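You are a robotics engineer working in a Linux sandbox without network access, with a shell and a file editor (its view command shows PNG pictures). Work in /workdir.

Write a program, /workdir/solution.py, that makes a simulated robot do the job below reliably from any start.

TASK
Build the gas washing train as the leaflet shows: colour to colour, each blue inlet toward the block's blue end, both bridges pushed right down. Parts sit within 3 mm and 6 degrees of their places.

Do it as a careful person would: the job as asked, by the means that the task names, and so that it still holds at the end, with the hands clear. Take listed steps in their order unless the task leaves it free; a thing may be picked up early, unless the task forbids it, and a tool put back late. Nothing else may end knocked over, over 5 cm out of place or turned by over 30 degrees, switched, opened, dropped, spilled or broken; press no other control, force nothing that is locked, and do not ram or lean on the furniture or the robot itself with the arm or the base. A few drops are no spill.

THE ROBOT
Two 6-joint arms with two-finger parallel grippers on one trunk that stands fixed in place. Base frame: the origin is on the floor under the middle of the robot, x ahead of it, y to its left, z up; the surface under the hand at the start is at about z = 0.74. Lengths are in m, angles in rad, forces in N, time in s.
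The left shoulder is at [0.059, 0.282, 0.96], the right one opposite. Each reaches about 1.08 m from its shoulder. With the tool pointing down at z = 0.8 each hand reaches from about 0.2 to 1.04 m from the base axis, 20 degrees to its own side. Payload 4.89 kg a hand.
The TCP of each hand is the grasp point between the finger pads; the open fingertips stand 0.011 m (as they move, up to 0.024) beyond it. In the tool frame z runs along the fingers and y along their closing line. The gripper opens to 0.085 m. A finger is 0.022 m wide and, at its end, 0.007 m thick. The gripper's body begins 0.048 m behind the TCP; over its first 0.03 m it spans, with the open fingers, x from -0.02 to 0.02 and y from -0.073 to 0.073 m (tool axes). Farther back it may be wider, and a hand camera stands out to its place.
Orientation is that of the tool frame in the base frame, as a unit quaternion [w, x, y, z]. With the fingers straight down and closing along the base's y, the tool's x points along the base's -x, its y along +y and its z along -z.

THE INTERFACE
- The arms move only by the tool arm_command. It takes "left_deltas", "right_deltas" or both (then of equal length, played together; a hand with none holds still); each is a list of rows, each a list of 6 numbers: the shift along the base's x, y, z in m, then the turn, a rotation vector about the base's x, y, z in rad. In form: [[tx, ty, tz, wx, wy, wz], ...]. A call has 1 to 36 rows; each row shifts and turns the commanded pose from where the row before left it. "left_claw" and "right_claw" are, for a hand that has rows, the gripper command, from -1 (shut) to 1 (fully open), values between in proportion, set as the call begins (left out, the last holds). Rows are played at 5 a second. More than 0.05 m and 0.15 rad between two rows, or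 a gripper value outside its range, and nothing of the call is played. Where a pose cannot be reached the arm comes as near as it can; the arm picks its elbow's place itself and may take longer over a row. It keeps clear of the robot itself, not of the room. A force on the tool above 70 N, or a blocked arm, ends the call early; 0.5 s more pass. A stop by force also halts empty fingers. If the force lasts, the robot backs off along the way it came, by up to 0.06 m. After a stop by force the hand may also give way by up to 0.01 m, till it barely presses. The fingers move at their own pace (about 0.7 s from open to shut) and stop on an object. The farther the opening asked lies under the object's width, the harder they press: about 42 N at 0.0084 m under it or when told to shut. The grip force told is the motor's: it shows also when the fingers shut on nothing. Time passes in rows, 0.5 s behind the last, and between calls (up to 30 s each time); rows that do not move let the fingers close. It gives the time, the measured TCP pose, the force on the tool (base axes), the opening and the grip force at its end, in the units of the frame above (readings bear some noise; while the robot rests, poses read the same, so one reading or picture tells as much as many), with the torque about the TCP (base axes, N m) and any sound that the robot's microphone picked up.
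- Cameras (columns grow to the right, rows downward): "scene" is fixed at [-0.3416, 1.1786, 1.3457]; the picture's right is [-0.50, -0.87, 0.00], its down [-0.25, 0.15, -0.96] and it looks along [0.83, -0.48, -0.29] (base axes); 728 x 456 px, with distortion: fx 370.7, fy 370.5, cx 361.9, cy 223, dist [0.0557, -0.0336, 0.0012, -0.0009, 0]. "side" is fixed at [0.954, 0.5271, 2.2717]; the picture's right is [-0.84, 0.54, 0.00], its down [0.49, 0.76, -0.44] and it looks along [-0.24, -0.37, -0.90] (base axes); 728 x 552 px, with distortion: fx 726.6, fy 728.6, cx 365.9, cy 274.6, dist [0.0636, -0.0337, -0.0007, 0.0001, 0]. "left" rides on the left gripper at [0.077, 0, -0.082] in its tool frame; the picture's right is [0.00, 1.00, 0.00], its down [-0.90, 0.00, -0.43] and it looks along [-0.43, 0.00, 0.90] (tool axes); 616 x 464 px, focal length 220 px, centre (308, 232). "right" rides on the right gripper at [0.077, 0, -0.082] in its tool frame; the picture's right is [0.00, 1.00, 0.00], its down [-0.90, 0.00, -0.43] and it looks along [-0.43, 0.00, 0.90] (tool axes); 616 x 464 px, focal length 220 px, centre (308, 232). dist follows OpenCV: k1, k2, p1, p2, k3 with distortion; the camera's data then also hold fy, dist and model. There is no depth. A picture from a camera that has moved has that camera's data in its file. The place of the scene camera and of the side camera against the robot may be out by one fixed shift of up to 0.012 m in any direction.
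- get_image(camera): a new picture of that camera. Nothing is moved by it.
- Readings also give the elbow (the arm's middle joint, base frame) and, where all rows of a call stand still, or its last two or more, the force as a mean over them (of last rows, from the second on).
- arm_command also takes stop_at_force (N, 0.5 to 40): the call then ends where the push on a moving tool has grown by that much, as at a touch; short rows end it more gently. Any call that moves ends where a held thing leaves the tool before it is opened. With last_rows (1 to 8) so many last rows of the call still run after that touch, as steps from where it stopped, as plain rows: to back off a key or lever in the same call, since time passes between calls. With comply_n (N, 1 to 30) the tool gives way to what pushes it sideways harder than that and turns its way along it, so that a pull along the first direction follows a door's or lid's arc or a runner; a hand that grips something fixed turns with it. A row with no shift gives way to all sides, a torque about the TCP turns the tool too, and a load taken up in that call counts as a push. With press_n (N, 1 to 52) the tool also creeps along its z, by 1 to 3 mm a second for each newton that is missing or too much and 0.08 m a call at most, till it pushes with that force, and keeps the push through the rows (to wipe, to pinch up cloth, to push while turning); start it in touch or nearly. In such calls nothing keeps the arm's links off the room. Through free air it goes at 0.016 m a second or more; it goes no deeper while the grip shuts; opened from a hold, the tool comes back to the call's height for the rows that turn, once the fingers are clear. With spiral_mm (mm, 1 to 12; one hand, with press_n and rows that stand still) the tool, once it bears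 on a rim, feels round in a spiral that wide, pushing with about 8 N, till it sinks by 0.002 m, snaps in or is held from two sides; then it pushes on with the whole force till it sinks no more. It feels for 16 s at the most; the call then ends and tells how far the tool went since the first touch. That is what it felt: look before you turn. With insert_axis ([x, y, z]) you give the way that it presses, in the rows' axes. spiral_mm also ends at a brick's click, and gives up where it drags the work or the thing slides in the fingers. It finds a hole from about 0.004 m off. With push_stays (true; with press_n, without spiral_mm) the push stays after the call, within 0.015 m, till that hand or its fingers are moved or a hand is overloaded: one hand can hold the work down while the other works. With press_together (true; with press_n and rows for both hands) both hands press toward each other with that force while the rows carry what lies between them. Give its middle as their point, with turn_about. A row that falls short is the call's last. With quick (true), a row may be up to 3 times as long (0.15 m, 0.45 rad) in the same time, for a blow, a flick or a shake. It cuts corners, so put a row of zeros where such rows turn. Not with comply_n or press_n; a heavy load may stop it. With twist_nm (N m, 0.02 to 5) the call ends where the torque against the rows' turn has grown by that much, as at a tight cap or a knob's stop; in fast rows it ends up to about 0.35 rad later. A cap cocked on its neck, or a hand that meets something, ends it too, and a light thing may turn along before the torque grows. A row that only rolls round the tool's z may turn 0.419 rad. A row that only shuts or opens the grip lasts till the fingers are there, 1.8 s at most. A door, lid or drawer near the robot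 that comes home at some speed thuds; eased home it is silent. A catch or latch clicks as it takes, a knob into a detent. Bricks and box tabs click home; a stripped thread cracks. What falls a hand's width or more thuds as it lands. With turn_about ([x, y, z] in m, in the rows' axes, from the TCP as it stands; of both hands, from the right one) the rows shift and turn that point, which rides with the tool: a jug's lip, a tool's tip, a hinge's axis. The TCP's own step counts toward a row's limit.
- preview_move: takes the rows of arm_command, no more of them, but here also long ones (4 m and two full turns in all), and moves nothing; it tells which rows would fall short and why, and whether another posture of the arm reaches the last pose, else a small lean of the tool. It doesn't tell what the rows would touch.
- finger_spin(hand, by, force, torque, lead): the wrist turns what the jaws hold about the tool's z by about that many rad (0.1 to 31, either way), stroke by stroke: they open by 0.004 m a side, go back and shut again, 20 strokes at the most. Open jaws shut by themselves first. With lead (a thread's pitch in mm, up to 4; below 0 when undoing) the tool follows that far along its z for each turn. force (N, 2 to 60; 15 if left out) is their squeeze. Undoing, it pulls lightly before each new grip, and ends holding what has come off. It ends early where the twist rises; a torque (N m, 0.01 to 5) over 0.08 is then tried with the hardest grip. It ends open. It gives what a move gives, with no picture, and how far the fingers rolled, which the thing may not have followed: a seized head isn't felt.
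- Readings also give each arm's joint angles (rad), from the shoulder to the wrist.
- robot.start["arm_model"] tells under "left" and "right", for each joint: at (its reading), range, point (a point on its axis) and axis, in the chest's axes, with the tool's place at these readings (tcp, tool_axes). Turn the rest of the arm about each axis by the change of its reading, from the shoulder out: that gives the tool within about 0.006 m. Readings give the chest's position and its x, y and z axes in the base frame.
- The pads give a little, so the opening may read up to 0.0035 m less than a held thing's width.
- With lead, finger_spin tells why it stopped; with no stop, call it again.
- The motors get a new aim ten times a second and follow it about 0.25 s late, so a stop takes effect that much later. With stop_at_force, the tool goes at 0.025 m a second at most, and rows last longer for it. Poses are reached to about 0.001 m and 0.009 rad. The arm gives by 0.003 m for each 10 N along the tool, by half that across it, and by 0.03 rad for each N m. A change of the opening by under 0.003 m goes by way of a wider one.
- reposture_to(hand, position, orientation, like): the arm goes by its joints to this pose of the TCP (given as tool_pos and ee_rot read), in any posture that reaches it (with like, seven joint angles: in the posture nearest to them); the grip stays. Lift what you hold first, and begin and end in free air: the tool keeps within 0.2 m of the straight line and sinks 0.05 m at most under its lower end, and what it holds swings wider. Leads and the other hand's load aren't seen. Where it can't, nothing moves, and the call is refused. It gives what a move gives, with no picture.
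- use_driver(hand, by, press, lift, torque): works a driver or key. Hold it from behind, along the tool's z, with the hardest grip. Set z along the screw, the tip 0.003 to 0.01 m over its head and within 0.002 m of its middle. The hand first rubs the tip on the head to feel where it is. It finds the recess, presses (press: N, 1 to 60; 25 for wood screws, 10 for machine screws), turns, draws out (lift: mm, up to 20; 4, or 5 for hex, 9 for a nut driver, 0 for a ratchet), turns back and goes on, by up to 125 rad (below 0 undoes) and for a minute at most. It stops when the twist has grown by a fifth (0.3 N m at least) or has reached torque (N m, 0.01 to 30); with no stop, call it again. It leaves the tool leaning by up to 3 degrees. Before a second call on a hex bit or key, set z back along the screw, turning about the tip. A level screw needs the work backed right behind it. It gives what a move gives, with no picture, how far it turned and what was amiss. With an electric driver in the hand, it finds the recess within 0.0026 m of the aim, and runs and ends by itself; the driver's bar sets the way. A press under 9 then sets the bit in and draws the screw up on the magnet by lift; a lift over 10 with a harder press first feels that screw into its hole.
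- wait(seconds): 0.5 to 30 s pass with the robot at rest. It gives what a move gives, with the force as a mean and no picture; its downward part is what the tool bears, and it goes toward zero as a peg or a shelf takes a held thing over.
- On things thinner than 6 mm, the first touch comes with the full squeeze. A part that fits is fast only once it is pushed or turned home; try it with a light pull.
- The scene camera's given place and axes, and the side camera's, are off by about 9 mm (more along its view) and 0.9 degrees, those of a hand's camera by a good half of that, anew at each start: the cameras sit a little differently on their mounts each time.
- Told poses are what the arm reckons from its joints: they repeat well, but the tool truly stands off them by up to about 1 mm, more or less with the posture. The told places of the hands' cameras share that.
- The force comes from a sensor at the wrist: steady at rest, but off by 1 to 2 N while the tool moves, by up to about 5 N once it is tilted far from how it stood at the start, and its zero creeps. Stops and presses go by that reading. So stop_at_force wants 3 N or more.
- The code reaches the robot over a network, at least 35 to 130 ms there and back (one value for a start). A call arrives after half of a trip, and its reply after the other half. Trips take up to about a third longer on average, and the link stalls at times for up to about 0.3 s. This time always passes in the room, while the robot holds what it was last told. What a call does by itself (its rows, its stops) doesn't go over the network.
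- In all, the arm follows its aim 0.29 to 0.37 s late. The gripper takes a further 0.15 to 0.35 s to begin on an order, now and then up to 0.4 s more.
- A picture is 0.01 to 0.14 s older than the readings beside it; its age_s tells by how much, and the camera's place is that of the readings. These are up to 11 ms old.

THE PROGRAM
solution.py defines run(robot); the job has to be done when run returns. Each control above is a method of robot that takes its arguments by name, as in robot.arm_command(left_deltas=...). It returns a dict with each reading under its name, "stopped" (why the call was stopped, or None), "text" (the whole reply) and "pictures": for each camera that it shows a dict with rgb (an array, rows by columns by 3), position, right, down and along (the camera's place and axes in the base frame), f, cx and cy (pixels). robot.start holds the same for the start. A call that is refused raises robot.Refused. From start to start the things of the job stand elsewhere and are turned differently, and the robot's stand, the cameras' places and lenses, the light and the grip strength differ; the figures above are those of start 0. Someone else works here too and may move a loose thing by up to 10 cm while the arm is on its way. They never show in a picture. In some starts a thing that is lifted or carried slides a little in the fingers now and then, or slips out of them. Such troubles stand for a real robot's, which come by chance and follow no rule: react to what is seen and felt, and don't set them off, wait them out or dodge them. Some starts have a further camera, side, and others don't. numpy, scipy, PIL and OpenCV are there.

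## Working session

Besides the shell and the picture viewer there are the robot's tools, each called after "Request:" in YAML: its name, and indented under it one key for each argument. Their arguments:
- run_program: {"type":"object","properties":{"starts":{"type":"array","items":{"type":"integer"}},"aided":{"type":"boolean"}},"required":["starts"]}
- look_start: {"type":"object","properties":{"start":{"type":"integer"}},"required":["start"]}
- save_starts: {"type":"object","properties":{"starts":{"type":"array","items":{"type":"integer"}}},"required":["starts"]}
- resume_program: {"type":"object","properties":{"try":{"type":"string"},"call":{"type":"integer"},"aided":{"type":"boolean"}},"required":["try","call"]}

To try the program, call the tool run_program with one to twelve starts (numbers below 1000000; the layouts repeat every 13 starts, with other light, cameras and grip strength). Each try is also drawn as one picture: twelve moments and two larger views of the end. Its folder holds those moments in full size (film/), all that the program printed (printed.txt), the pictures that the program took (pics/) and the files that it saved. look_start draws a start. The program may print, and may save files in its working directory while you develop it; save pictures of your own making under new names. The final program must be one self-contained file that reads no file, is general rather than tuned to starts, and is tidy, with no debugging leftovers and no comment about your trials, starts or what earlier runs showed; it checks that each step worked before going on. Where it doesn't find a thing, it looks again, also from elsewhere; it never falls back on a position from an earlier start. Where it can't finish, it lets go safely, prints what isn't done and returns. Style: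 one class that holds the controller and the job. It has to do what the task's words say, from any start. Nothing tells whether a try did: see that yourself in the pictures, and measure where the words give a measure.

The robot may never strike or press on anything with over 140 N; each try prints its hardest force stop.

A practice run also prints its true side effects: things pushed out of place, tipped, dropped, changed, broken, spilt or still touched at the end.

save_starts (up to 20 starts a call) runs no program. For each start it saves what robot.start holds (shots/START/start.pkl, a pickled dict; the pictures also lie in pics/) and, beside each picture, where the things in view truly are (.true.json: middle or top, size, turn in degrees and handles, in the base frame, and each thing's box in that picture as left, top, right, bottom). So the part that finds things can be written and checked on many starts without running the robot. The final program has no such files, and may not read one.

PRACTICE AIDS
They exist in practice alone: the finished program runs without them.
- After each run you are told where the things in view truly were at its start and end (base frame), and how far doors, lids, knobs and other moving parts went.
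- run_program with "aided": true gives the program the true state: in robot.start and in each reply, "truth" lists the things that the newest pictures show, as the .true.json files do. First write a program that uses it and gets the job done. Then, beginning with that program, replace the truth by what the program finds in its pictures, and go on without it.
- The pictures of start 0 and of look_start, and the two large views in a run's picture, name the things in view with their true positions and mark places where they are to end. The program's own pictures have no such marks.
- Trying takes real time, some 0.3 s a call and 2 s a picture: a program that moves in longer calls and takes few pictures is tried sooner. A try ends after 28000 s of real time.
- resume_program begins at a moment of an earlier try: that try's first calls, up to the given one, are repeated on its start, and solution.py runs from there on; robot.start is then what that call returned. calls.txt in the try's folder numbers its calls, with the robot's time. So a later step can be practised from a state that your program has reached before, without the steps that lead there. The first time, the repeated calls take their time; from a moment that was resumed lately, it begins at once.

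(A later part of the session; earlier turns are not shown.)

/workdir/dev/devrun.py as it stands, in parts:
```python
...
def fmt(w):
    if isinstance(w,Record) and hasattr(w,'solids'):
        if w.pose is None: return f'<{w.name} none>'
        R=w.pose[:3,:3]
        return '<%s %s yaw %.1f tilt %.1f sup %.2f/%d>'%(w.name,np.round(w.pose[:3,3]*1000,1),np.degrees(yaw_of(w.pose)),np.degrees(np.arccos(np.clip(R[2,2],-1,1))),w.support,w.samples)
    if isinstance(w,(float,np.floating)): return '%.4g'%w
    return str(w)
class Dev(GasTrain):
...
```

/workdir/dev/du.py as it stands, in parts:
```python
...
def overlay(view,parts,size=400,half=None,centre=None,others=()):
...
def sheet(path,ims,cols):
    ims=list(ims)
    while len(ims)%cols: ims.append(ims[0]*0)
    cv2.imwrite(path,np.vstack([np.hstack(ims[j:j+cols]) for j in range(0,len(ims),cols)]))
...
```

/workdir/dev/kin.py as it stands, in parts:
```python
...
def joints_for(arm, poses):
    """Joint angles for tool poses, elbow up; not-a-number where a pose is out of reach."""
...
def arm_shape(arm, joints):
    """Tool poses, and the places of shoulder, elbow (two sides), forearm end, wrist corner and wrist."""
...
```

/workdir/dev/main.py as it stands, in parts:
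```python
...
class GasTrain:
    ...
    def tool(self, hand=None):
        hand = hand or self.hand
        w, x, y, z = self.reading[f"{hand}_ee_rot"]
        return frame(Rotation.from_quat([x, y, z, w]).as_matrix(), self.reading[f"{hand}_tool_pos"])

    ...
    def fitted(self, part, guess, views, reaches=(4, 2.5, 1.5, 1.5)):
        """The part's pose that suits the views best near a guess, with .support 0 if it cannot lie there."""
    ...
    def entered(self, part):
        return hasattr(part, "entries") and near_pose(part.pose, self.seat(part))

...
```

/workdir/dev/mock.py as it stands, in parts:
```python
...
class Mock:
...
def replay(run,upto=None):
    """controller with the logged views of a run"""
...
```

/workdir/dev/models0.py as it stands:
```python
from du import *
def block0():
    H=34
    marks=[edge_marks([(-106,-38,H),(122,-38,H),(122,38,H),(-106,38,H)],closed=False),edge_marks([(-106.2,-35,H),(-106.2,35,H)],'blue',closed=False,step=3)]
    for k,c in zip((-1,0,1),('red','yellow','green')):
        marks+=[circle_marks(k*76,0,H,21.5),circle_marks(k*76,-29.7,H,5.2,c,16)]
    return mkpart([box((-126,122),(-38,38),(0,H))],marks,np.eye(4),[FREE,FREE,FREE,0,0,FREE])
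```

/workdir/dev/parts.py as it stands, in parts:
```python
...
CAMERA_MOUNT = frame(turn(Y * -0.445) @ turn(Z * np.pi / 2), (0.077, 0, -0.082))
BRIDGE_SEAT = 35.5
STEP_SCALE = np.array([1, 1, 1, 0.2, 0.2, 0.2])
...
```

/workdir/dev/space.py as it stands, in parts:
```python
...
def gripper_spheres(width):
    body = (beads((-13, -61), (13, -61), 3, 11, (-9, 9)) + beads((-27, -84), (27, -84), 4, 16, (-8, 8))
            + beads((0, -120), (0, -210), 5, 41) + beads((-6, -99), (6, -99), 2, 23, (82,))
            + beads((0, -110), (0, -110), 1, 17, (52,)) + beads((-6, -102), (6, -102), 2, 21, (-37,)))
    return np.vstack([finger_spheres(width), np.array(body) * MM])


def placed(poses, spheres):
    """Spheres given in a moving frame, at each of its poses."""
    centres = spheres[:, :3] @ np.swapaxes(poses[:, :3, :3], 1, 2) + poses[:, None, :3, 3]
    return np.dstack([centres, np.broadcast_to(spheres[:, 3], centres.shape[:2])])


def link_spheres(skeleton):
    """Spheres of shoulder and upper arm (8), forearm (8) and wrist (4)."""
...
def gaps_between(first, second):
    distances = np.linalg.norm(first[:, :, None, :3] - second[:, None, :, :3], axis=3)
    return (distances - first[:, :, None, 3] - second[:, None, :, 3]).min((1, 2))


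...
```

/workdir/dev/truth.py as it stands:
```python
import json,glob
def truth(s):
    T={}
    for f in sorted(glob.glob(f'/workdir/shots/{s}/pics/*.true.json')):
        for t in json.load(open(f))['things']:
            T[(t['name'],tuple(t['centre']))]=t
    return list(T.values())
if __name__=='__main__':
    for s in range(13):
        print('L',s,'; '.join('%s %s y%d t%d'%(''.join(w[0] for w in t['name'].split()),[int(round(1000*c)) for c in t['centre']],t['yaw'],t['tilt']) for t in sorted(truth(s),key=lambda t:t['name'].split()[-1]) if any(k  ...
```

```bash
cd /workdir; python3 dev/truth.py | cut -c1-330; ls runs/009_start10 runs/009_start10/film; ls v | head -50
```

```text
L 0 bb [598,-120,757] y-46 t0; rbgb [841,-289,792] y-5 t0; ybgb [452,-92,792] y-15 t0; gbgb [571,-224,792] y-12 t0; gb [604,88,775] y-139 t0; gb [659,261,747] y-34 t99; rbh [666,128,769] y60 t90; ybh [426,-40,753] y71 t79; gbh [608,206,754] y-7 t81; hr [597,90,790] y-42 t0
L 1 bb [565,-203,757] y-37 t0; rbgb [838,-357,792] y-111 t0; ybgb [468,-10,792] y98 t0; gbgb [543,-33,792] y136 t0; gb [630,12,781] y45 t0; gb [686,69,781] y45 t0; rbh [650,-21,757] y-24 t90; ybh [563,56,823] y-45 t0; gbh [707,121,763] y151 t73; gtl [979,-43,873] y-89 t0; hr [627,71,790] y-45 t0
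L 2 bb [651,-186,757] y-39 t0; rbgb [627,-306,792] y87 t0; ybgb [492,-27,792] y62 t0; gbgb [462,-151,792] y-165 t0; gb [621,11,781] y41 t0; gb [685,90,775] y-154 t0; rbh [782,149,757] y-131 t80; ybh [557,59,823] y-49 t0; gbh [475,-103,754] y96 t84; hr [622,70,790] y-49 t0
L 3 bb [582,-170,757] y155 t0; rbgb [796,-284,792] y-167 t0; ybgb [668,218,792] y31 t0; gbgb [441,-33,792] y-75 t0; ewb [762,705,990] y-87 t0; gb [629,10,775] y46 t0; gb [697,59,781] y45 t0; rwbc [765,737,1046] y-87 t0; rbh [653,126,843] y-45 t0; ybh [466,19,755] y-105 t82; gbh [707,205,754] y3 t84; hr [638,62,790] y-45 t0
L 4 bb [641,-140,757] y-46 t0; rbgb [622,-315,792] y-5 t0; ybgb [471,-129,792] y-36 t0; gbgb [483,39,792] y-43 t0; gb [641,3,781] y45 t0; gb [660,177,763] y-45 t0; rbh [672,216,756] y18 t90; ybh [574,47,823] y-45 t0; gbh [613,87,823] y-45 t0; hr [638,62,790] y-45 t0
L 5 bb [338,-527,757] y93 t0; rbgb [270,-727,792] y178 t0; ybgb [415,-316,792] y170 t0; gbgb [310,-360,792] y-90 t0; gb [505,-451,781] y0 t0; gb [592,-424,775] y14 t0; rbh [518,-596,756] y-120 t90; ybh [720,-350,754] y-55 t83; gbh [468,-329,754] y128 t81; gtl [675,-702,873] y-128 t0; hr [545,-407,790] y-90 t0
L 6 bb [390,-567,757] y-93 t0; rbgb [358,-783,792] y-103 t0; ybgb [302,-584,792] y160 t0; gbgb [337,-330,792] y-158 t0; gb [505,-451,781] y0 t0; gb [543,-420,775] y-175 t0; rbh [782,-428,756] y-102 t90; ybh [332,-458,754] y177 t83; gbh [670,-312,754] y-80 t82; hr [545,-408,790] y-90 t0
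L 7 bb [419,-572,757] y85 t0; rbgb [475,-766,792] y55 t0; ybgb [418,-395,792] y84 t0; gbgb [328,-390,792] y101 t0; gb [523,-481,775] y-29 t0; gb [660,-494,775] y26 t0; rbh [651,-422,843] y-90 t0; ybh [758,-503,755] y-167 t85; gbh [595,-422,823] y-90 t0; hr [595,-457,790] y-90 t0
L 8 bb [665,-213,757] y-54 t0; rbgb [879,-356,792] y30 t0; ybgb [563,-247,792] y142 t0; gbgb [495,-211,792] y-5 t0; gb [695,-65,781] y40 t0; gb [732,4,775] y74 t0; rbh [490,-148,756] y49 t78; ybh [524,-53,754] y-44 t83; gbh [838,115,754] y129 t84; gtl [1030,-148,873] y-86 t0; hr [698,-6,790] y-50 t0
L 9 bb [646,-121,757] y-90 t0; rbgb [669,-422,792] y145 t0; ybgb [555,16,792] y-138 t0; gbgb [533,-220,792] y-177 t0; gb [756,-38,781] y2 t0; gb [889,-15,770] y-132 t17; rbh [870,89,757] y90 t90; ybh [736,40,823] y-88 t0; gbh [792,42,823] y-88 t0; hr [794,7,790] y-88 t0
L 10 bb [406,-533,757] y-89 t0; rbgb [319,-374,792] y69 t0; ybgb [406,-287,792] y148 t0; gbgb [317,-603,792] y123 t0; gb [505,-401,781] y0 t0; gb [585,-401,781] y0 t0; rbh [761,-281,756] y-86 t90; ybh [339,-280,756] y-134 t90; gbh [545,-323,823] y-90 t0; gtl [699,-667,873] y-130 t0; hr [545,-358,790] y-90 t0
L 11 bb [377,-555,757] y-86 t0; rbgb [296,-841,792] y-147 t0; ybgb [331,-358,792] y153 t0; gbgb [280,-431,792] y-56 t0; gb [509,-418,775] y-145 t0; gb [593,-441,781] y4 t0; rbh [751,-327,756] y-71 t83; ybh [291,-494,753] y118 t79; gbh [426,-440,754] y-142 t81; hr [550,-400,790] y-86 t0
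L 12 bb [394,-500,757] y-85 t0; rbgb [299,-661,792] y-98 t0; ybgb [290,-590,792] y-158 t0; gbgb [307,-301,792] y-65 t0; gb [505,-401,781] y0 t0; gb [585,-401,781] y0 t0; rbh [293,-352,757] y162 t82; ybh [651,-368,806] y141 t16; gbh [307,-387,754] y-41 t82; gtl [681,-665,873] y-121 t0; hr [545,-358,790] y-90 t0
runs/009_start10:
calls.txt
film
film.png
log.pkl
notes.txt
pics
printed.txt
solution.py

runs/009_start10/film:
00_0s.png
01_31s.png
02_86s.png
03_116s.png
04_149s.png
05_190s.png
06_254s.png
07_320s.png
08_403s.png
09_535s.png
10_664s.png
11_783s.png
a.png
a.txt
b.png
b.txt
o.png
poses0.pkl
poses1.pkl
poses10.pkl
poses11.pkl
poses2.pkl
poses3.pkl
poses4.pkl
poses5.pkl
poses6.pkl
poses7.pkl
poses8.pkl
poses9.pkl
r0.png
r1.png
side0.png
trim5.pkl
```

View /workdir/start0/pics/000_right.png

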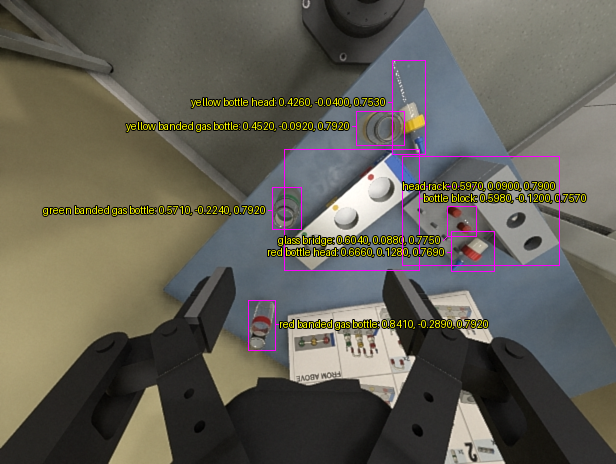

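View /workdir/start0/pics/000_side.png

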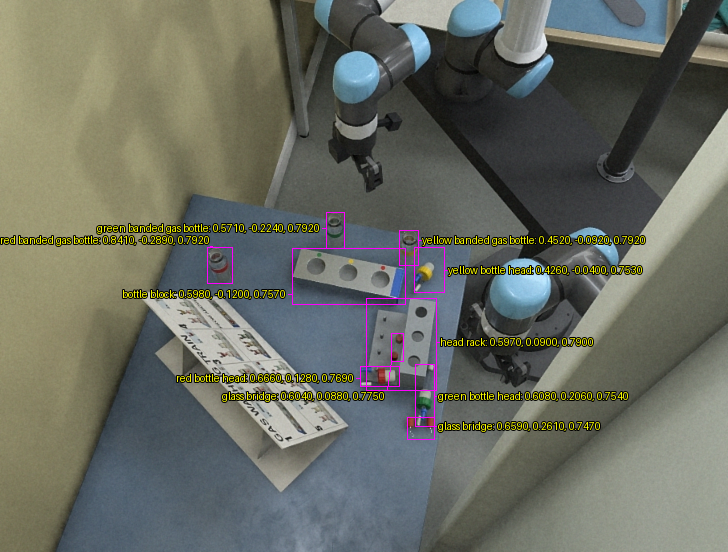

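```bash
cd /workdir; cat solution.py | head -60; cat dev/t7.py; python3 - <<'E'
import pickle
D=pickle.load(open('runs/010_start10/prev.pkl','rb'))
print(type(D),len(D)); 
for d in D[:2]: print(d)
import collections,re
print(collections.Counter(re.sub(r'[-\d.]+','#',str(d[-1]))[:260] for d in D).most_common(8))
E
```

```text
import sys; sys.path.insert(0,'/workdir/dev')
from devrun import *
def job(j):
    j.leaflet.pose=upright((.699,-.667,.74),np.radians(-130))
    j.block.pose=upright((.406,-.533,.74),np.radians(-89))
    j.room_points+=[np.array(p) for p in ((.1,-1,0),(1,-1,0),(1,.3,0),(.1,.3,0))]
    arm=j.arms['right']; rng=np.random.default_rng(1); out=[]
    j.travel(frame(tool_down(0),(.45,-.45,1.1)))
    q0=joints_for(arm,j.tool())
    while len(out)<420:
        a=rng.uniform(-1.4,1.2); r=rng.uniform(.15,.42); lean=rng.choice([0,.3,.6,1,1.5])*rng.uniform(.5,1); b=rng.uniform(0,7)
        P=frame(turn(np.array([np.cos(b),np.sin(b),0])*lean)@tool_down(rng.uniform(-3.2,3.2)),arm.base*(1,1,0)+(r*np.cos(a),r*np.sin(a),rng.uniform(.76,1.1)))
        if not j.free(P[None])[0]: continue
        poses=sweep(arm,q0,joints_for(arm,P),.12)
        if not j.free(poses).all(): continue
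        try: t=j.robot.preview_move(right_deltas=step_between(poses[:-1],poses[1:]).tolist())['text']
        except j.robot.Refused as e: t='REF '+str(e)
        out.append((P,poses,t))
    pickle.dump(out,open('prev.pkl','wb'))
    sheet=j.leaflet.pose@frame(np.c_[X,unit([0,141,260]),np.cross(X,unit([0,141,260]))],(0,-.096,.003))
    j.rack.pose=upright((.545,-.358,.74),np.radians(-90))
    for x in (-.055,.05):
        t=apply(sheet,(x,.075,0)); n=sheet[:3,2]
        for pitch in (0.9,):
            R=tool_down(np.arctan2(n[1],n[0])+np.pi,-pitch)
            along=R@CAMERA_MOUNT[:3,2]
            P=j.viewpoint(t,R,.135)
            j.note(P[:3,3]*1000,along@n,j.gaps(P[None],obstacles_of(j.known()),OPEN)*1000)
            try: j.travel(P); j.picture()
            except Setback as e: j.note(e)
def run(robot): develop(robot,job)
import sys; sys.path.insert(0,'dev')
from models0 import *
from kin import *
trims={'right':np.eye(4),'left':np.eye(4)}
V=loadviews('005_start17',trims)
L=pickle.load(open('runs/005_start17/log.pkl','rb'))
b=block0(); b.pose=upright([0.641,-0.14,0.74],np.radians(-46))@shift([.002,0,0])
refine([b],V[12:18],reaches=(8,5,3,2,1.5,1.5),trim=trims['right']); print(b.pose[:3,3],b.support,trims['right'])
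def ortho_gripper(i,axis):
    v=V[i]; st=L[i][1]; T=frame(R_of(st['left_ee_rot']),st['left_tool_pos'])
    u,w=np.meshgrid(np.arange(660)/3-110,np.arange(690)/3-190)
    P=np.stack([u*(axis==0),u*(axis==1),w],-1)*MM
    im=sample(v.image,pixels_of(v,apply(T,P)))[...,::-1]; im=np.ascontiguousarray(np.clip(255*(np.clip(im,0,255)/160)**.7,0,255).astype('u1'))
    for k in range(-100,101,20): cv2.line(im,((k+110)*3,0),((k+110)*3,690),(0,200,0) if k else (0,0,255),1); cv2.putText(im,str(k),((k+110)*3,12),0,.4,(0,255,255))
    for k in range(-180,41,20): cv2.line(im,(0,(k+190)*3),(660,(k+190)*3),(0,200,0) if k else (0,0,255),1); cv2.putText(im,str(k),(0,(k+190)*3),0,.4,(0,255,255))
    return im
ims=[ortho_gripper(1,0),ortho_gripper(3,1),ortho_gripper(4,1)]
def ortho(v,z):
    u,w=np.meshgrid(np.arange(660)*.0025-.1,.9-np.arange(690)*.0025)
    im=np.ascontiguousarray(np.clip(sample(v.image,pixels_of(v,np.stack([u,w,0*u+z],-1)))[...,::-1],0,255).astype('u1'))
    for k in np.arange(0,1.5,.2): cv2.line(im,(int((k+.1)*400),0),(int((k+.1)*400),690),(0,200,0),1); cv2.putText(im,'%.1f'%k,(int((k+.1)*400),12),0,.4,(0,255,255))
    for k in np.arange(-.8,.9,.2): cv2.line(im,(0,int((.9-k)*400)),(660,int((.9-k)*400)),(0,200,0),1); cv2.putText(im,'%.1f'%k,(0,int((.9-k)*400)),0,.4,(0,255,255))
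    return im
ims+=[ortho(V[16],.74),ortho(V[17],.74),ortho(V[13],.74)]
sheet('v/a.png',ims,3)
<class 'list'> 420
(array([[-0.88199815,  0.47125287,  0.        ,  0.4656502 ],
       [ 0.47125287,  0.88199815,  0.        , -0.44834188],
       [ 0.        ,  0.        , -1.        ,  1.04141888],
       [ 0.        ,  0.        ,  0.        ,  1.        ]]), array([[[-9.99996000e-01,  1.99999600e-03, -1.99999600e-03,
          4.50300000e-01],
        [ 1.99999600e-03,  9.99998000e-01,  1.99999600e-06,
         -4.50100000e-01],
        [ 1.99999600e-03, -1.99999600e-06, -9.99998000e-01,
          1.09960000e+00],
        [ 0.00000000e+00,  0.00000000e+00,  0.00000000e+00,
          1.00000000e+00]],

       [[-9.69807153e-01,  2.43871045e-01, -9.99957591e-04,
          4.59169807e-01],
        [ 2.43871176e-01,  9.69807635e-01, -9.10805255e-06,
         -4.49828565e-01],
        [ 9.67545317e-04, -2.52693888e-04, -9.99999500e-01,
          1.07050045e+00],
        [ 0.00000000e+00,  0.00000000e+00,  0.00000000e+00,
          1.00000000e+00]],

       [[-8.81998149e-01,  4.71252867e-01,  2.41247912e-17,
          4.65650202e-01],
        [ 4.71252867e-01,  8.81998149e-01,  5.62796047e-17,
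         -4.48341882e-01],
        [ 5.24390390e-18,  6.10073842e-17, -1.00000000e+00,
          1.04141888e+00],
        [ 0.00000000e+00,  0.00000000e+00,  0.00000000e+00,
          1.00000000e+00]]]), 'every row is in reach')
(array([[-0.97035107, -0.2416998 ,  0.        ,  0.34169654],
       [-0.2416998 ,  0.97035107,  0.        , -0.51860645],
       [ 0.        ,  0.        , -1.        ,  0.87210878],
       [ 0.        ,  0.        ,  0.        ,  1.        ]]), array([[[-9.99996000e-01,  1.99999600e-03, -1.99999600e-03,
          4.50300000e-01],
        [ 1.99999600e-03,  9.99998000e-01,  1.99999600e-06,
         -4.50100000e-01],
        [ 1.99999600e-03, -1.99999600e-06, -9.99998000e-01,
          1.09960000e+00],
        [ 0.00000000e+00,  0.00000000e+00,  0.00000000e+00,
          1.00000000e+00]],

       [[-9.96797734e-01, -7.99532906e-02, -1.32267997e-03,
          4.28157478e-01],
        [-7.99535812e-02,  9.96798574e-01,  1.68201228e-04,
         -4.89222533e-01],
        [ 1.30499726e-03,  2.73415603e-04, -9.99999111e-01,
          1.01826745e+00],
        [ 0.00000000e+00,  0.00000000e+00,  0.00000000e+00,
          1.00000000e+00]],

       [[-9.86893897e-01, -1.61369203e-01, -6.45613895e-04,
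          3.90011254e-01],
        [-1.61369340e-01,  9.86894071e-01,  1.66211946e-04,
         -5.13320729e-01],
        [ 6.10331036e-04,  2.68215844e-04, -9.99999778e-01,
          9.41360880e-01],
        [ 0.00000000e+00,  0.00000000e+00,  0.00000000e+00,
          1.00000000e+00]],

       [[-9.70351075e-01, -2.41699798e-01,  4.39955862e-17,
          3.41696537e-01],
        [-2.41699798e-01,  9.70351075e-01,  4.25885883e-17,
         -5.18606452e-01],
        [-5.29848175e-17,  3.06921581e-17, -1.00000000e+00,
          8.72108784e-01],
        [ 0.00000000e+00,  0.00000000e+00,  0.00000000e+00,
          1.00000000e+00]]]), 'every row is in reach')
[('every row is in reach', 379), ("right hand would fall short: row # (row #: the arm would meet the robot's body; short by # m and # rad; no clear posture reaches the last pose from here; it does with the tool turned by [#, #, #] rad about the base axes)", 21), ("right hand would fall short: row #, # (row #: the arm would meet the robot's body; short by # m and # rad; no clear posture reaches the last pose from here; it does with the tool turned by [#, #, #] rad about the base axes)", 6), ('right hand would fall short: row #, #, #, # (row #: the arm would meet the other arm; short by # m and # rad; another posture of the arm reaches the last pose)', 2), ('right hand would fall short: row #, #, # (row #: the arm would meet the other arm; short by # m and # rad; no clear posture reaches the last pose from here; it does with the tool turned by [#, #, #] rad about the base axes)', 2), ('right hand would fall short: row #, # (row #: the arm would meet the other arm; short by # m and # rad; another posture of the arm reaches the last pose)', 2), ("right hand would fall short: row #, # (row #: the arm would meet the robot's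 body; short by # m and # rad; no clear posture reaches the last pose from here)", 2), ('right hand would fall short: row #, # (row #: the arm would meet the other arm; short by # m and # rad; no clear posture reaches the last pose from here; it does with the tool turned by [#, #, #] rad about the base axes)', 1)]
```

```bash
cd /workdir; cat > dev/t8.py <<'E'
import sys; sys.path.insert(0,'dev')
from mock import *
import re
D=pickle.load(open('runs/010_start10/prev.pkl','rb'))
j=Dev(Mock(10)); arm=j.arms['right']
rows=[]
for P,poses,t in D:
    bad=[]
    if 'short' in t: bad=[int(x) for x in re.findall(r'\d+',t.split('(')[0])]
    for i,p in enumerate(poses[1:]):
        if bad and i+1>bad[0]: break
        rows.append((p,(i+1) in bad,'other' in t,i+1,bad))
poses=np.array([r[0] for r in rows]); bad=np.array([r[1] for r in rows]); oth=np.array([r[2] for r in rows])&bad
q=joints_for(arm,poses); sk=arm_shape(arm,q)[1]
links=link_spheres(sk); G=gripper_spheres(OPEN); body=placed(poses,G[-10:]); fing=placed(poses,G[:-10:6])
column=np.array([[np.r_[arm.base*arm.mirror-Z*d,.075] for d in (0,.06,.12,.18)]])
up=gaps_between(np.hstack([body,links[:,15:]]),links[:,:8]); fu=gaps_between(fing,links[:,:8]); co=gaps_between(np.hstack([body,fing]),column)
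la=j.arms['left']; lq=joints_for(la,j.tool('left')[None]); L=np.hstack([link_spheres(arm_shape(la,lq)[1]),placed(j.tool('left')[None],G[::6])])
ot=gaps_between(np.hstack([body,fing,links]),L)
rho=np.hypot(*(poses[:,:2,3]-arm.base[:2]).T)
print(len(poses),bad.sum(),arm.base)
for i in np.flatnonzero(bad): print(int(oth[i]),rows[i][3],'up %.0f fu %.0f co %.0f ot %.0f rho %.0f z %.0f'%(up[i]*1e3,fu[i]*1e3,co[i]*1e3,ot[i]*1e3,rho[i]*1e3,poses[i,2,3]*1e3),np.degrees(q[i]).round(),(poses[i,:2,3]*1e3).round())
for n,v in (('up',up),('fu',fu),('co',co),('ot',ot)): print(n,np.quantile(v[~bad],[0,.005,.01,.03,.1])*1e3)
E
python3 dev/t8.py
```

```text
2436 41 [ 0.1 -0.4  1. ]
0 8 up 24 fu 140 co 83 ot 260 rho 225 z 972 [ 17. -32. 160. 142. 145. 151.] [ 285. -419.]
1 4 up 262 fu 252 co 263 ot -9 rho 375 z 987 [ 19.  10. 102.  71.  96.  48.] [ 362. -198.]
0 11 up 19 fu 197 co 117 ot 219 rho 263 z 798 [  64.   38.  160.  206.  145. -159.] [ 229. -219.]
0 8 up 119 fu 29 co 93 ot 167 rho 175 z 1035 [-61. -59. 135.  75.  90. 111.] [ 232. -453.]
1 3 up 252 fu 272 co 278 ot 11 rho 383 z 897 [ 16.  12. 112.  91.  93. -38.] [ 375. -203.]
0 4 up 73 fu 24 co 111 ot 243 rho 274 z 951 [ -2. -49. 147.  84.  62.  36.] [ 181. -175.]
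1 3 up 268 fu 276 co 298 ot -43 rho 391 z 1068 [ 26.   6.  93.  65. 100.  42.] [ 360. -169.]
0 6 up 19 fu 51 co 121 ot 290 rho 286 z 820 [ -35.  -12.  160.  115.   55. -139.] [ 287. -247.]
0 6 up 18 fu 40 co 45 ot 271 rho 170 z 804 [-119.  -25.  161.  117.   91. -125.] [ 119. -580.]
1 8 up 251 fu 210 co 234 ot 4 rho 356 z 909 [  27.   13.  113.   79.   79. -137.] [ 251. -120.]
0 3 up 86 fu 25 co 82 ot 175 rho 195 z 994 [-78. -48. 137.  74.  84. -64.] [ 240. -495.]
0 8 up 24 fu 142 co 123 ot 234 rho 255 z 807 [ 17. -14. 160. 145.  90. 171.] [ 230. -229.]
1 6 up 272 fu 279 co 268 ot -13 rho 383 z 910 [ 12.  24. 102.  73. 120. -88.] [ 431. -327.]
0 4 up 71 fu 25 co 67 ot 265 rho 215 z 919 [-16. -44. 147.  92.  83.  57.] [ 238. -299.]
0 5 up 62 fu -7 co 66 ot 325 rho 177 z 884 [ -59.  -10.  144.   80.   83. -120.] [ 234. -392.]
1 4 up 256 fu 258 co 281 ot 2 rho 400 z 878 [ 24.  20. 110.  83.  73.  28.] [291. -93.]
0 5 up 20 fu 56 co 41 ot 174 rho 214 z 844 [-101.  -39.  160.  121.   90.  -60.] [ 158. -610.]
0 6 up 67 fu 10 co 81 ot 254 rho 195 z 934 [-20. -55. 149.  94.  90. 109.] [ 240. -344.]
0 8 up 84 fu 19 co 99 ot 224 rho 173 z 1023 [-46. -73. 140.  80.  89. 126.] [ 232. -402.]
1 5 up 218 fu 187 co 178 ot 21 rho 280 z 936 [ 19.  19. 110.  62. 111.  80.] [ 305. -285.]
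0 5 up 26 fu 111 co 111 ot 258 rho 258 z 805 [ 31. -13. 159. 146.  90.  78.] [ 181. -192.]
0 6 up 69 fu 11 co 104 ot 224 rho 241 z 948 [-24. -12. 140.  64.  66.  51.] [ 217. -238.]
0 11 up 23 fu 38 co 48 ot 363 rho 193 z 856 [-71.  17. 149.  84.  76. 148.] [ 241. -353.]
0 4 up 53 fu 18 co 94 ot 277 rho 204 z 1006 [ -8. -52. 136.  64.  76. -34.] [ 153. -239.]
0 8 up 86 fu 21 co 118 ot 202 rho 215 z 985 [-62. -43. 137.  71.  77.  98.] [ 275. -420.]
0 11 up 92 fu 23 co 95 ot 70 rho 175 z 1034 [-120.  -61.  133.   60.   82.  116.] [ 181. -546.]
0 4 up 88 fu 35 co 105 ot 172 rho 242 z 931 [-110.  -38.  145.   88.   74. -124.] [ 206. -613.]
1 5 up 238 fu 277 co 261 ot -10 rho 381 z 916 [ 28.   8. 117. 100. 114. -61.] [ 380. -214.]
1 9 up 176 fu 103 co 126 ot 154 rho 192 z 1094 [-65. -60. 131.  87.  98. 121.] [ 221. -525.]
1 4 up 124 fu 46 co 126 ot 144 rho 174 z 1083 [-77. -60. 125.  53.  81. -84.] [ 234. -416.]
0 5 up 149 fu 107 co 121 ot 165 rho 182 z 1110 [-66. -54. 123.  69.  90.  32.] [ 232. -479.]
0 8 up 15 fu 196 co 143 ot 149 rho 379 z 792 [ 53.  54. 158. 260. 105. 125.] [230. -81.]
0 7 up 18 fu 210 co 165 ot 131 rho 404 z 954 [ 14.  -7. 161. 204.  83. 131.] [ 382. -176.]
0 4 up 63 fu -2 co 45 ot 280 rho 172 z 948 [ 12. -52. 144.  80.  90. -68.] [ 134. -265.]
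0 7 up 22 fu 180 co 172 ot 428 rho 380 z 805 [-107.   11.  160.  186.   64.  -73.] [ 201. -773.]
0 3 up 77 fu 13 co 87 ot 169 rho 181 z 1034 [-72. -50. 131.  54.  80. -52.] [ 240. -404.]
0 5 up 75 fu 52 co 71 ot 148 rho 183 z 1018 [-75. -58. 137.  79.  90.  22.] [ 221. -507.]
0 4 up 90 fu -7 co 77 ot 218 rho 173 z 1004 [ -65.  -37.  134.   58.   83. -115.] [ 232. -408.]
1 4 up 277 fu 276 co 322 ot 1 rho 417 z 980 [ 14.  14.  97.  72.  88. -49.] [ 405. -186.]
0 7 up 86 fu 22 co 107 ot 303 rho 228 z 886 [-57. -21. 145.  89.  75.  81.] [ 288. -413.]
0 6 up 72 fu 170 co 90 ot 292 rho 215 z 771 [ 59.  16. 152. 145. 129. 133.] [ 185. -245.]
up [ 16.7  45.6  57.4  77.9 126.3]
fu [ 28.   42.3  51.6  80.1 130.5]
co [ 28.3  57.5  76.  102.8 142.1]
ot [ -5.3  46.6  62.4  93.7 135.4]
```

```bash
cd /workdir; grep -v "move\|host\|block" runs/009_start10/notes.txt | cut -c1-170 | sed -n 60,130p
```

```text
[103 p36 t264]    left 25 1.417
[109 p38 t276] measure <red head [ 402.8 -458.7  855.9] yaw -88.1 tilt 0.5 sup 0.80/254>
[113 p40 t283] measure <yellow head [ 348.8 -291.6  757.8] yaw -132.7 tilt 90.6 sup 0.85/212>
[113 p40 t283] PLAN <yellow head [ 348.8 -291.6  757.8] yaw -132.7 tilt 90.6 sup 0.00/0> right 2.88 3.44 lean 0.274 1.309
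[115 p41 t286] hover <yellow head [ 348.8 -291.9  757.9] yaw -132.7 tilt 90.6 sup 0.88/165> [-0.  -0.3  0.  -0.1  0.1  0. ]
[119 p42 t296] gauge <yellow head [ 347.8 -293.8  791.2] yaw -133.2 tilt 90.4 sup 0.93/161> 0.93 0.94 [ -0.   -0.9  -1.1 -27.9  11.9  -3.7]
[119 p42 t296] DELIVER 2.88 [ 404.2 -535.2  854.4] lean 1.309
[121 p43 t304] gauge <yellow head [ 403.1 -534.4  954.5] yaw 75.6 tilt 0.2 sup 0.71/165> 0.71 0.75 [ -0.8  -0.2   0.5  -2.    7.  -10.9]
[121 p43 t304]    error [ 1.1 -0.8 -1.2 -2.4  2.3  5.3]
[123 p44 t305] gauge <yellow head [ 405.  -534.6  953.4] yaw 75.4 tilt 0.2 sup 0.69/163> 0.69 0.71 [-0.4 -0.2  0.3 -2.5  7.9 -5.8]
[123 p44 t305]    error [-0.8 -0.6  0.  -2.4  1.7  8.3]
[126 p45 t311] gauge <yellow head [ 404.2 -535.7  882.7] yaw 75.3 tilt 0.2 sup 0.66/164> 0.66 0.65 [ 0.  -0.  -0.  -0.4  1.4 -4.6]
[126 p45 t311]    error [-0.6  0.7 -0.4 -2.7  1.4  7.9]
[128 p45 t318]    left 4.66
[129 p45 t320]    left 15 4.56
[130 p45 t322]    left 25 4.46
[136 p47 t337] measure <yellow head [ 402.3 -532.4  855.8] yaw 73.7 tilt 0.3 sup 0.83/247>
[136 p47 t337] ADJUST <yellow head [ 402.3 -532.4  855.8] yaw 73.7 tilt 0.3 sup 0.00/0>
[138 p48 t343] hover <yellow head [ 403.9 -532.1  855.8] yaw 73.7 tilt 0.3 sup 0.74/129> [ 1.6  0.3 -0.  -0.2  0.6  0.2]
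[144 p49 t359] gauge <yellow head [ 403.1 -536.5  857. ] yaw -89.4 tilt 0.5 sup 0.74/150> 0.74 0.80 [ -0.1  -0.2  -0.8  12.4 -15.9  -8.9]
[144 p49 t359]    error [ 1.1  1.8 -1.1 -2.3  7.5  3.5]
[146 p50 t360] gauge <yellow head [ 404.5 -535.7  855.3] yaw -89.8 tilt 0.3 sup 0.82/148> 0.72 0.82 [ 0.3 -0.7 -1.1  0.8  2.3 -7.8]
[146 p50 t360]    error [-0.4  0.8  0.6 -2.5  4.1 11. ]
[148 p50 t363]    left 0.8914
[154 p52 t376] measure <yellow head [ 404.4 -534.1  855.8] yaw -90.3 tilt 0.1 sup 0.73/255>
[158 p54 t384] measure <green head [ 543.1 -323.6  841.4] yaw -89.7 tilt 0.1 sup 0.77/256>
[158 p54 t384] PLAN <green head [ 543.1 -323.6  841.4] yaw -89.7 tilt 0.1 sup 0.00/0> right 7.568e-19 0.9672 lean 0.002527 2.98e-08
[160 p55 t389] hover <green head [ 543.3 -323.7  841.4] yaw -89.7 tilt 0.1 sup 0.88/138> [ 0.2 -0.1  0.  -0.1  0.1  0. ]
[164 p56 t399] gauge <green head [ 542.8 -323.5  938.2] yaw -89.8 tilt 0.3 sup 0.77/204> 0.77 0.71 [ -0.1  -0.5  -0.4   0.5 -10.5  -6.1]
[164 p56 t399] DELIVER 7.568e-19 [ 404.9 -610.6  854.4] lean 0.002397
[166 p57 t403] gauge <green head [ 404.6 -610.   953.4] yaw -89.5 tilt 0.1 sup 0.75/206> 0.75 0.77 [-0.1 -0.5 -0.5  0.3  5.8 -4.9]
[166 p57 t403]    error [-0.1  0.  -0.  -0.8 -2.4  4.9]
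[168 p58 t408] gauge <green head [ 405.  -610.4  883.1] yaw -89.4 tilt 0.1 sup 0.74/205> 0.74 0.77 [-0.1 -0.4 -0.3 -0.4  4.7  1.2]
[168 p58 t408]    error [-0.3  0.1 -0.7 -0.8 -2.5  3.3]
[170 p58 t415]    left 1.199
[176 p60 t427] measure <green head [ 404.1 -609.6  855.5] yaw -89.6 tilt 0.4 sup 0.70/252>
[180 p62 t435] measure <bridge [ 582.4 -400.5  761.8] yaw -0.0 tilt 1.9 sup 0.77/118>
[180 p62 t435] PLAN <bridge [ 582.4 -400.5  761.8] yaw -0.0 tilt 1.9 sup 0.00/0> right -4.84e-18 0.3117 lean 0.03254 0
[182 p63 t440] hover <bridge [ 582.6 -401.2  761.8] yaw -0.0 tilt 1.9 sup 0.57/58> [ 0.2 -0.7  0.   0.1  0.   0. ]
[186 p64 t448] gauge <bridge [ 583.1 -400.6  795. ] yaw 2.5 tilt 2.0 sup 0.92/52> 0.92 0.85 [  0.2  -0.6   0.6 -11.4   1.7  62.6]
[186 p64 t448] DELIVER -4.84e-18 [ 403.2 -495.7  891.3] lean 0.002727
[188 p65 t454] gauge <bridge [ 403.  -495.8  914.7] yaw -88.4 tilt 0.3 sup 0.86/51> 0.86 0.89 [-0.3  0.7  2.  23.7  6.5  3.4]
[188 p65 t454]    error [ 1.  -0.1 -0.4  5.1  0.7 -4.1]
[190 p65 t458]    left 14.75
[192 p66 t460] gauge <bridge [ 403.6 -495.8  914.6] yaw -88.3 tilt 0.5 sup 0.82/51> 0.82 0.88 [-0.4  0.3  1.1  2.4  8.2 -8.6]
[192 p66 t460]    error [ 0.1 -0.1 -0.2  7.7  3.9 -9. ]
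[193 p66 t464]    left 5.245
[194 p66 t467]    left 15 5.145
[195 p66 t470]    left 25 4.945
[201 p68 t484] measure <bridge [ 403.9 -496.1  893.9] yaw -90.6 tilt 1.4 sup 0.72/148>
[201 p68 t484] ADJUST <bridge [ 403.9 -496.1  893.9] yaw -90.6 tilt 1.4 sup 0.00/0>
[203 p69 t488] hover <bridge [ 404.  -496.2  893.9] yaw -90.6 tilt 1.4 sup 0.84/58> [ 0.2 -0.1  0.   0.   0.1  0. ]
[208 p70 t496] gauge <bridge [ 404.6 -496.2  894.9] yaw -88.9 tilt 0.2 sup 0.75/52> 0.75 0.81 [ 0.4  0.1  0.8 28.4 -9.8 16.1]
[208 p70 t496]    error [-0.6  0.1 -3.6  2.   3.8  0.2]
[209 p70 t497] SETBACK the bridge met something above its place
[219 p74 t518] standing <rack [ 542.5 -356.   739.8] yaw -89.7 tilt 0.0 sup 0.97/893>
[227 p78 t535] standing <rack [ 543.2 -356.6  739.9] yaw -89.9 tilt 0.0 sup 0.95/1898>
[227 p78 t535] standing <leaflet [ 699.2 -665.7  740. ] yaw -129.3 tilt 0.0 sup 0.86/467>
[227 p78 t535] found <red bottle [ 404. -459.  748.] yaw 0.0 tilt 0.0 sup 0.80/284>
[227 p78 t535] found <yellow bottle [ 405.1 -534.4  748.5] yaw -0.0 tilt 0.0 sup 0.61/302>
[227 p78 t535] found <green bottle [ 406.  -610.6  748.7] yaw 0.0 tilt 0.0 sup 0.74/303>
[227 p78 t535] found <red head [ 404.4 -459.1  854.8] yaw -84.0 tilt 1.3 sup 0.63/588>
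[227 p78 t535] found <yellow head [ 406.2 -534.5  855.4] yaw -92.6 tilt 0.9 sup 0.54/655>
[227 p78 t535] found <green head [ 406.5 -610.2  854.9] yaw -90.1 tilt 0.2 sup 0.76/645>
[227 p78 t535] found <bridge [ 503.6 -400.6  759. ] yaw -179.7 tilt 0.4 sup 0.95/232>
[227 p78 t535] found <bridge none>
[235 p82 t564] found <bridge none>
[243 p86 t581] found <bridge none>
[251 p90 t598] found <bridge none>
[254 p91 t608] SETBACK the arm did not arrive
[262 p95 t622] standing <rack [ 542.8 -355.9  739.9] yaw -89.7 tilt 0.0 sup 0.98/890>
```

```bash
cd /workdir; sed -i 's/^BRIDGE_SEAT = 35.5/BRIDGE_SEAT = 38.5/' dev/parts.py; cat > dev/t9.py <<'E'
import sys; sys.path.insert(0,'dev')
from mock import *
from du import overlay,sheet
j=replay('009_start10',69)
ims=[]
for i in (59,60,67,68):
    v=j.all[i]
    ps=j.heads+[b for b in j.bridges if j.entered(b)]*(i>60)
    ims.append(overlay(v,ps,size=600,others=j.bottles+[j.block]))
sheet('v/a.png',ims,2)
for p in j.heads+j.bottles+j.bridges:
    for V in ([j.all[59],j.all[60]],[j.all[67],j.all[68]]):
        t=j.fitted(p,p.pose,V); print(fmt(t))
E
python3 dev/t9.py
```

```text
<red head [ 401.1 -457.1  853.6] yaw -88.1 tilt 0.5 sup 0.81/110>
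<red head [ 403.3 -458.7  855.4] yaw -87.9 tilt 0.4 sup 0.75/194>
<yellow head [ 403.7 -534.7  855.8] yaw -91.4 tilt 1.9 sup 0.73/175>
<yellow head [ 404.6 -534.8  854.9] yaw -89.7 tilt 0.6 sup 0.77/150>
<green head [ 404.1 -609.6  855.5] yaw -89.6 tilt 0.5 sup 0.74/252>
<green head [ 405.  -609.6  855.3] yaw -89.2 tilt 0.3 sup 0.79/212>
<red bottle [ 402.1 -457.1  747.9] yaw 0.0 tilt 0.0 sup 0.96/48>
<red bottle [ 403.5 -458.6  747.9] yaw -0.0 tilt 0.0 sup 0.92/26>
<yellow bottle [ 403.9 -533.5  748.6] yaw -0.0 tilt 0.0 sup 0.85/41>
<yellow bottle [ 404.8 -534.5  748.6] yaw 0.0 tilt 0.0 sup 0.89/64>
<green bottle [ 404.6 -610.4  748.9] yaw 0.0 tilt 0.0 sup 0.94/72>
<green bottle [ 405.6 -609.9  748.9] yaw 0.0 tilt 0.0 sup 0.90/89>
<bridge [ 403.9 -496.1  893.9] yaw -90.6 tilt 1.4 sup 0.00/164>
<bridge [ 403.9 -496.1  893.9] yaw -90.6 tilt 1.5 sup 0.72/148>
<bridge [ 502.6 -401.2  761.2] yaw 179.4 tilt 8.1 sup 1.00/67>
<bridge [ 502.4 -399.5  759.5] yaw -179.6 tilt 3.7 sup 0.83/76>
```

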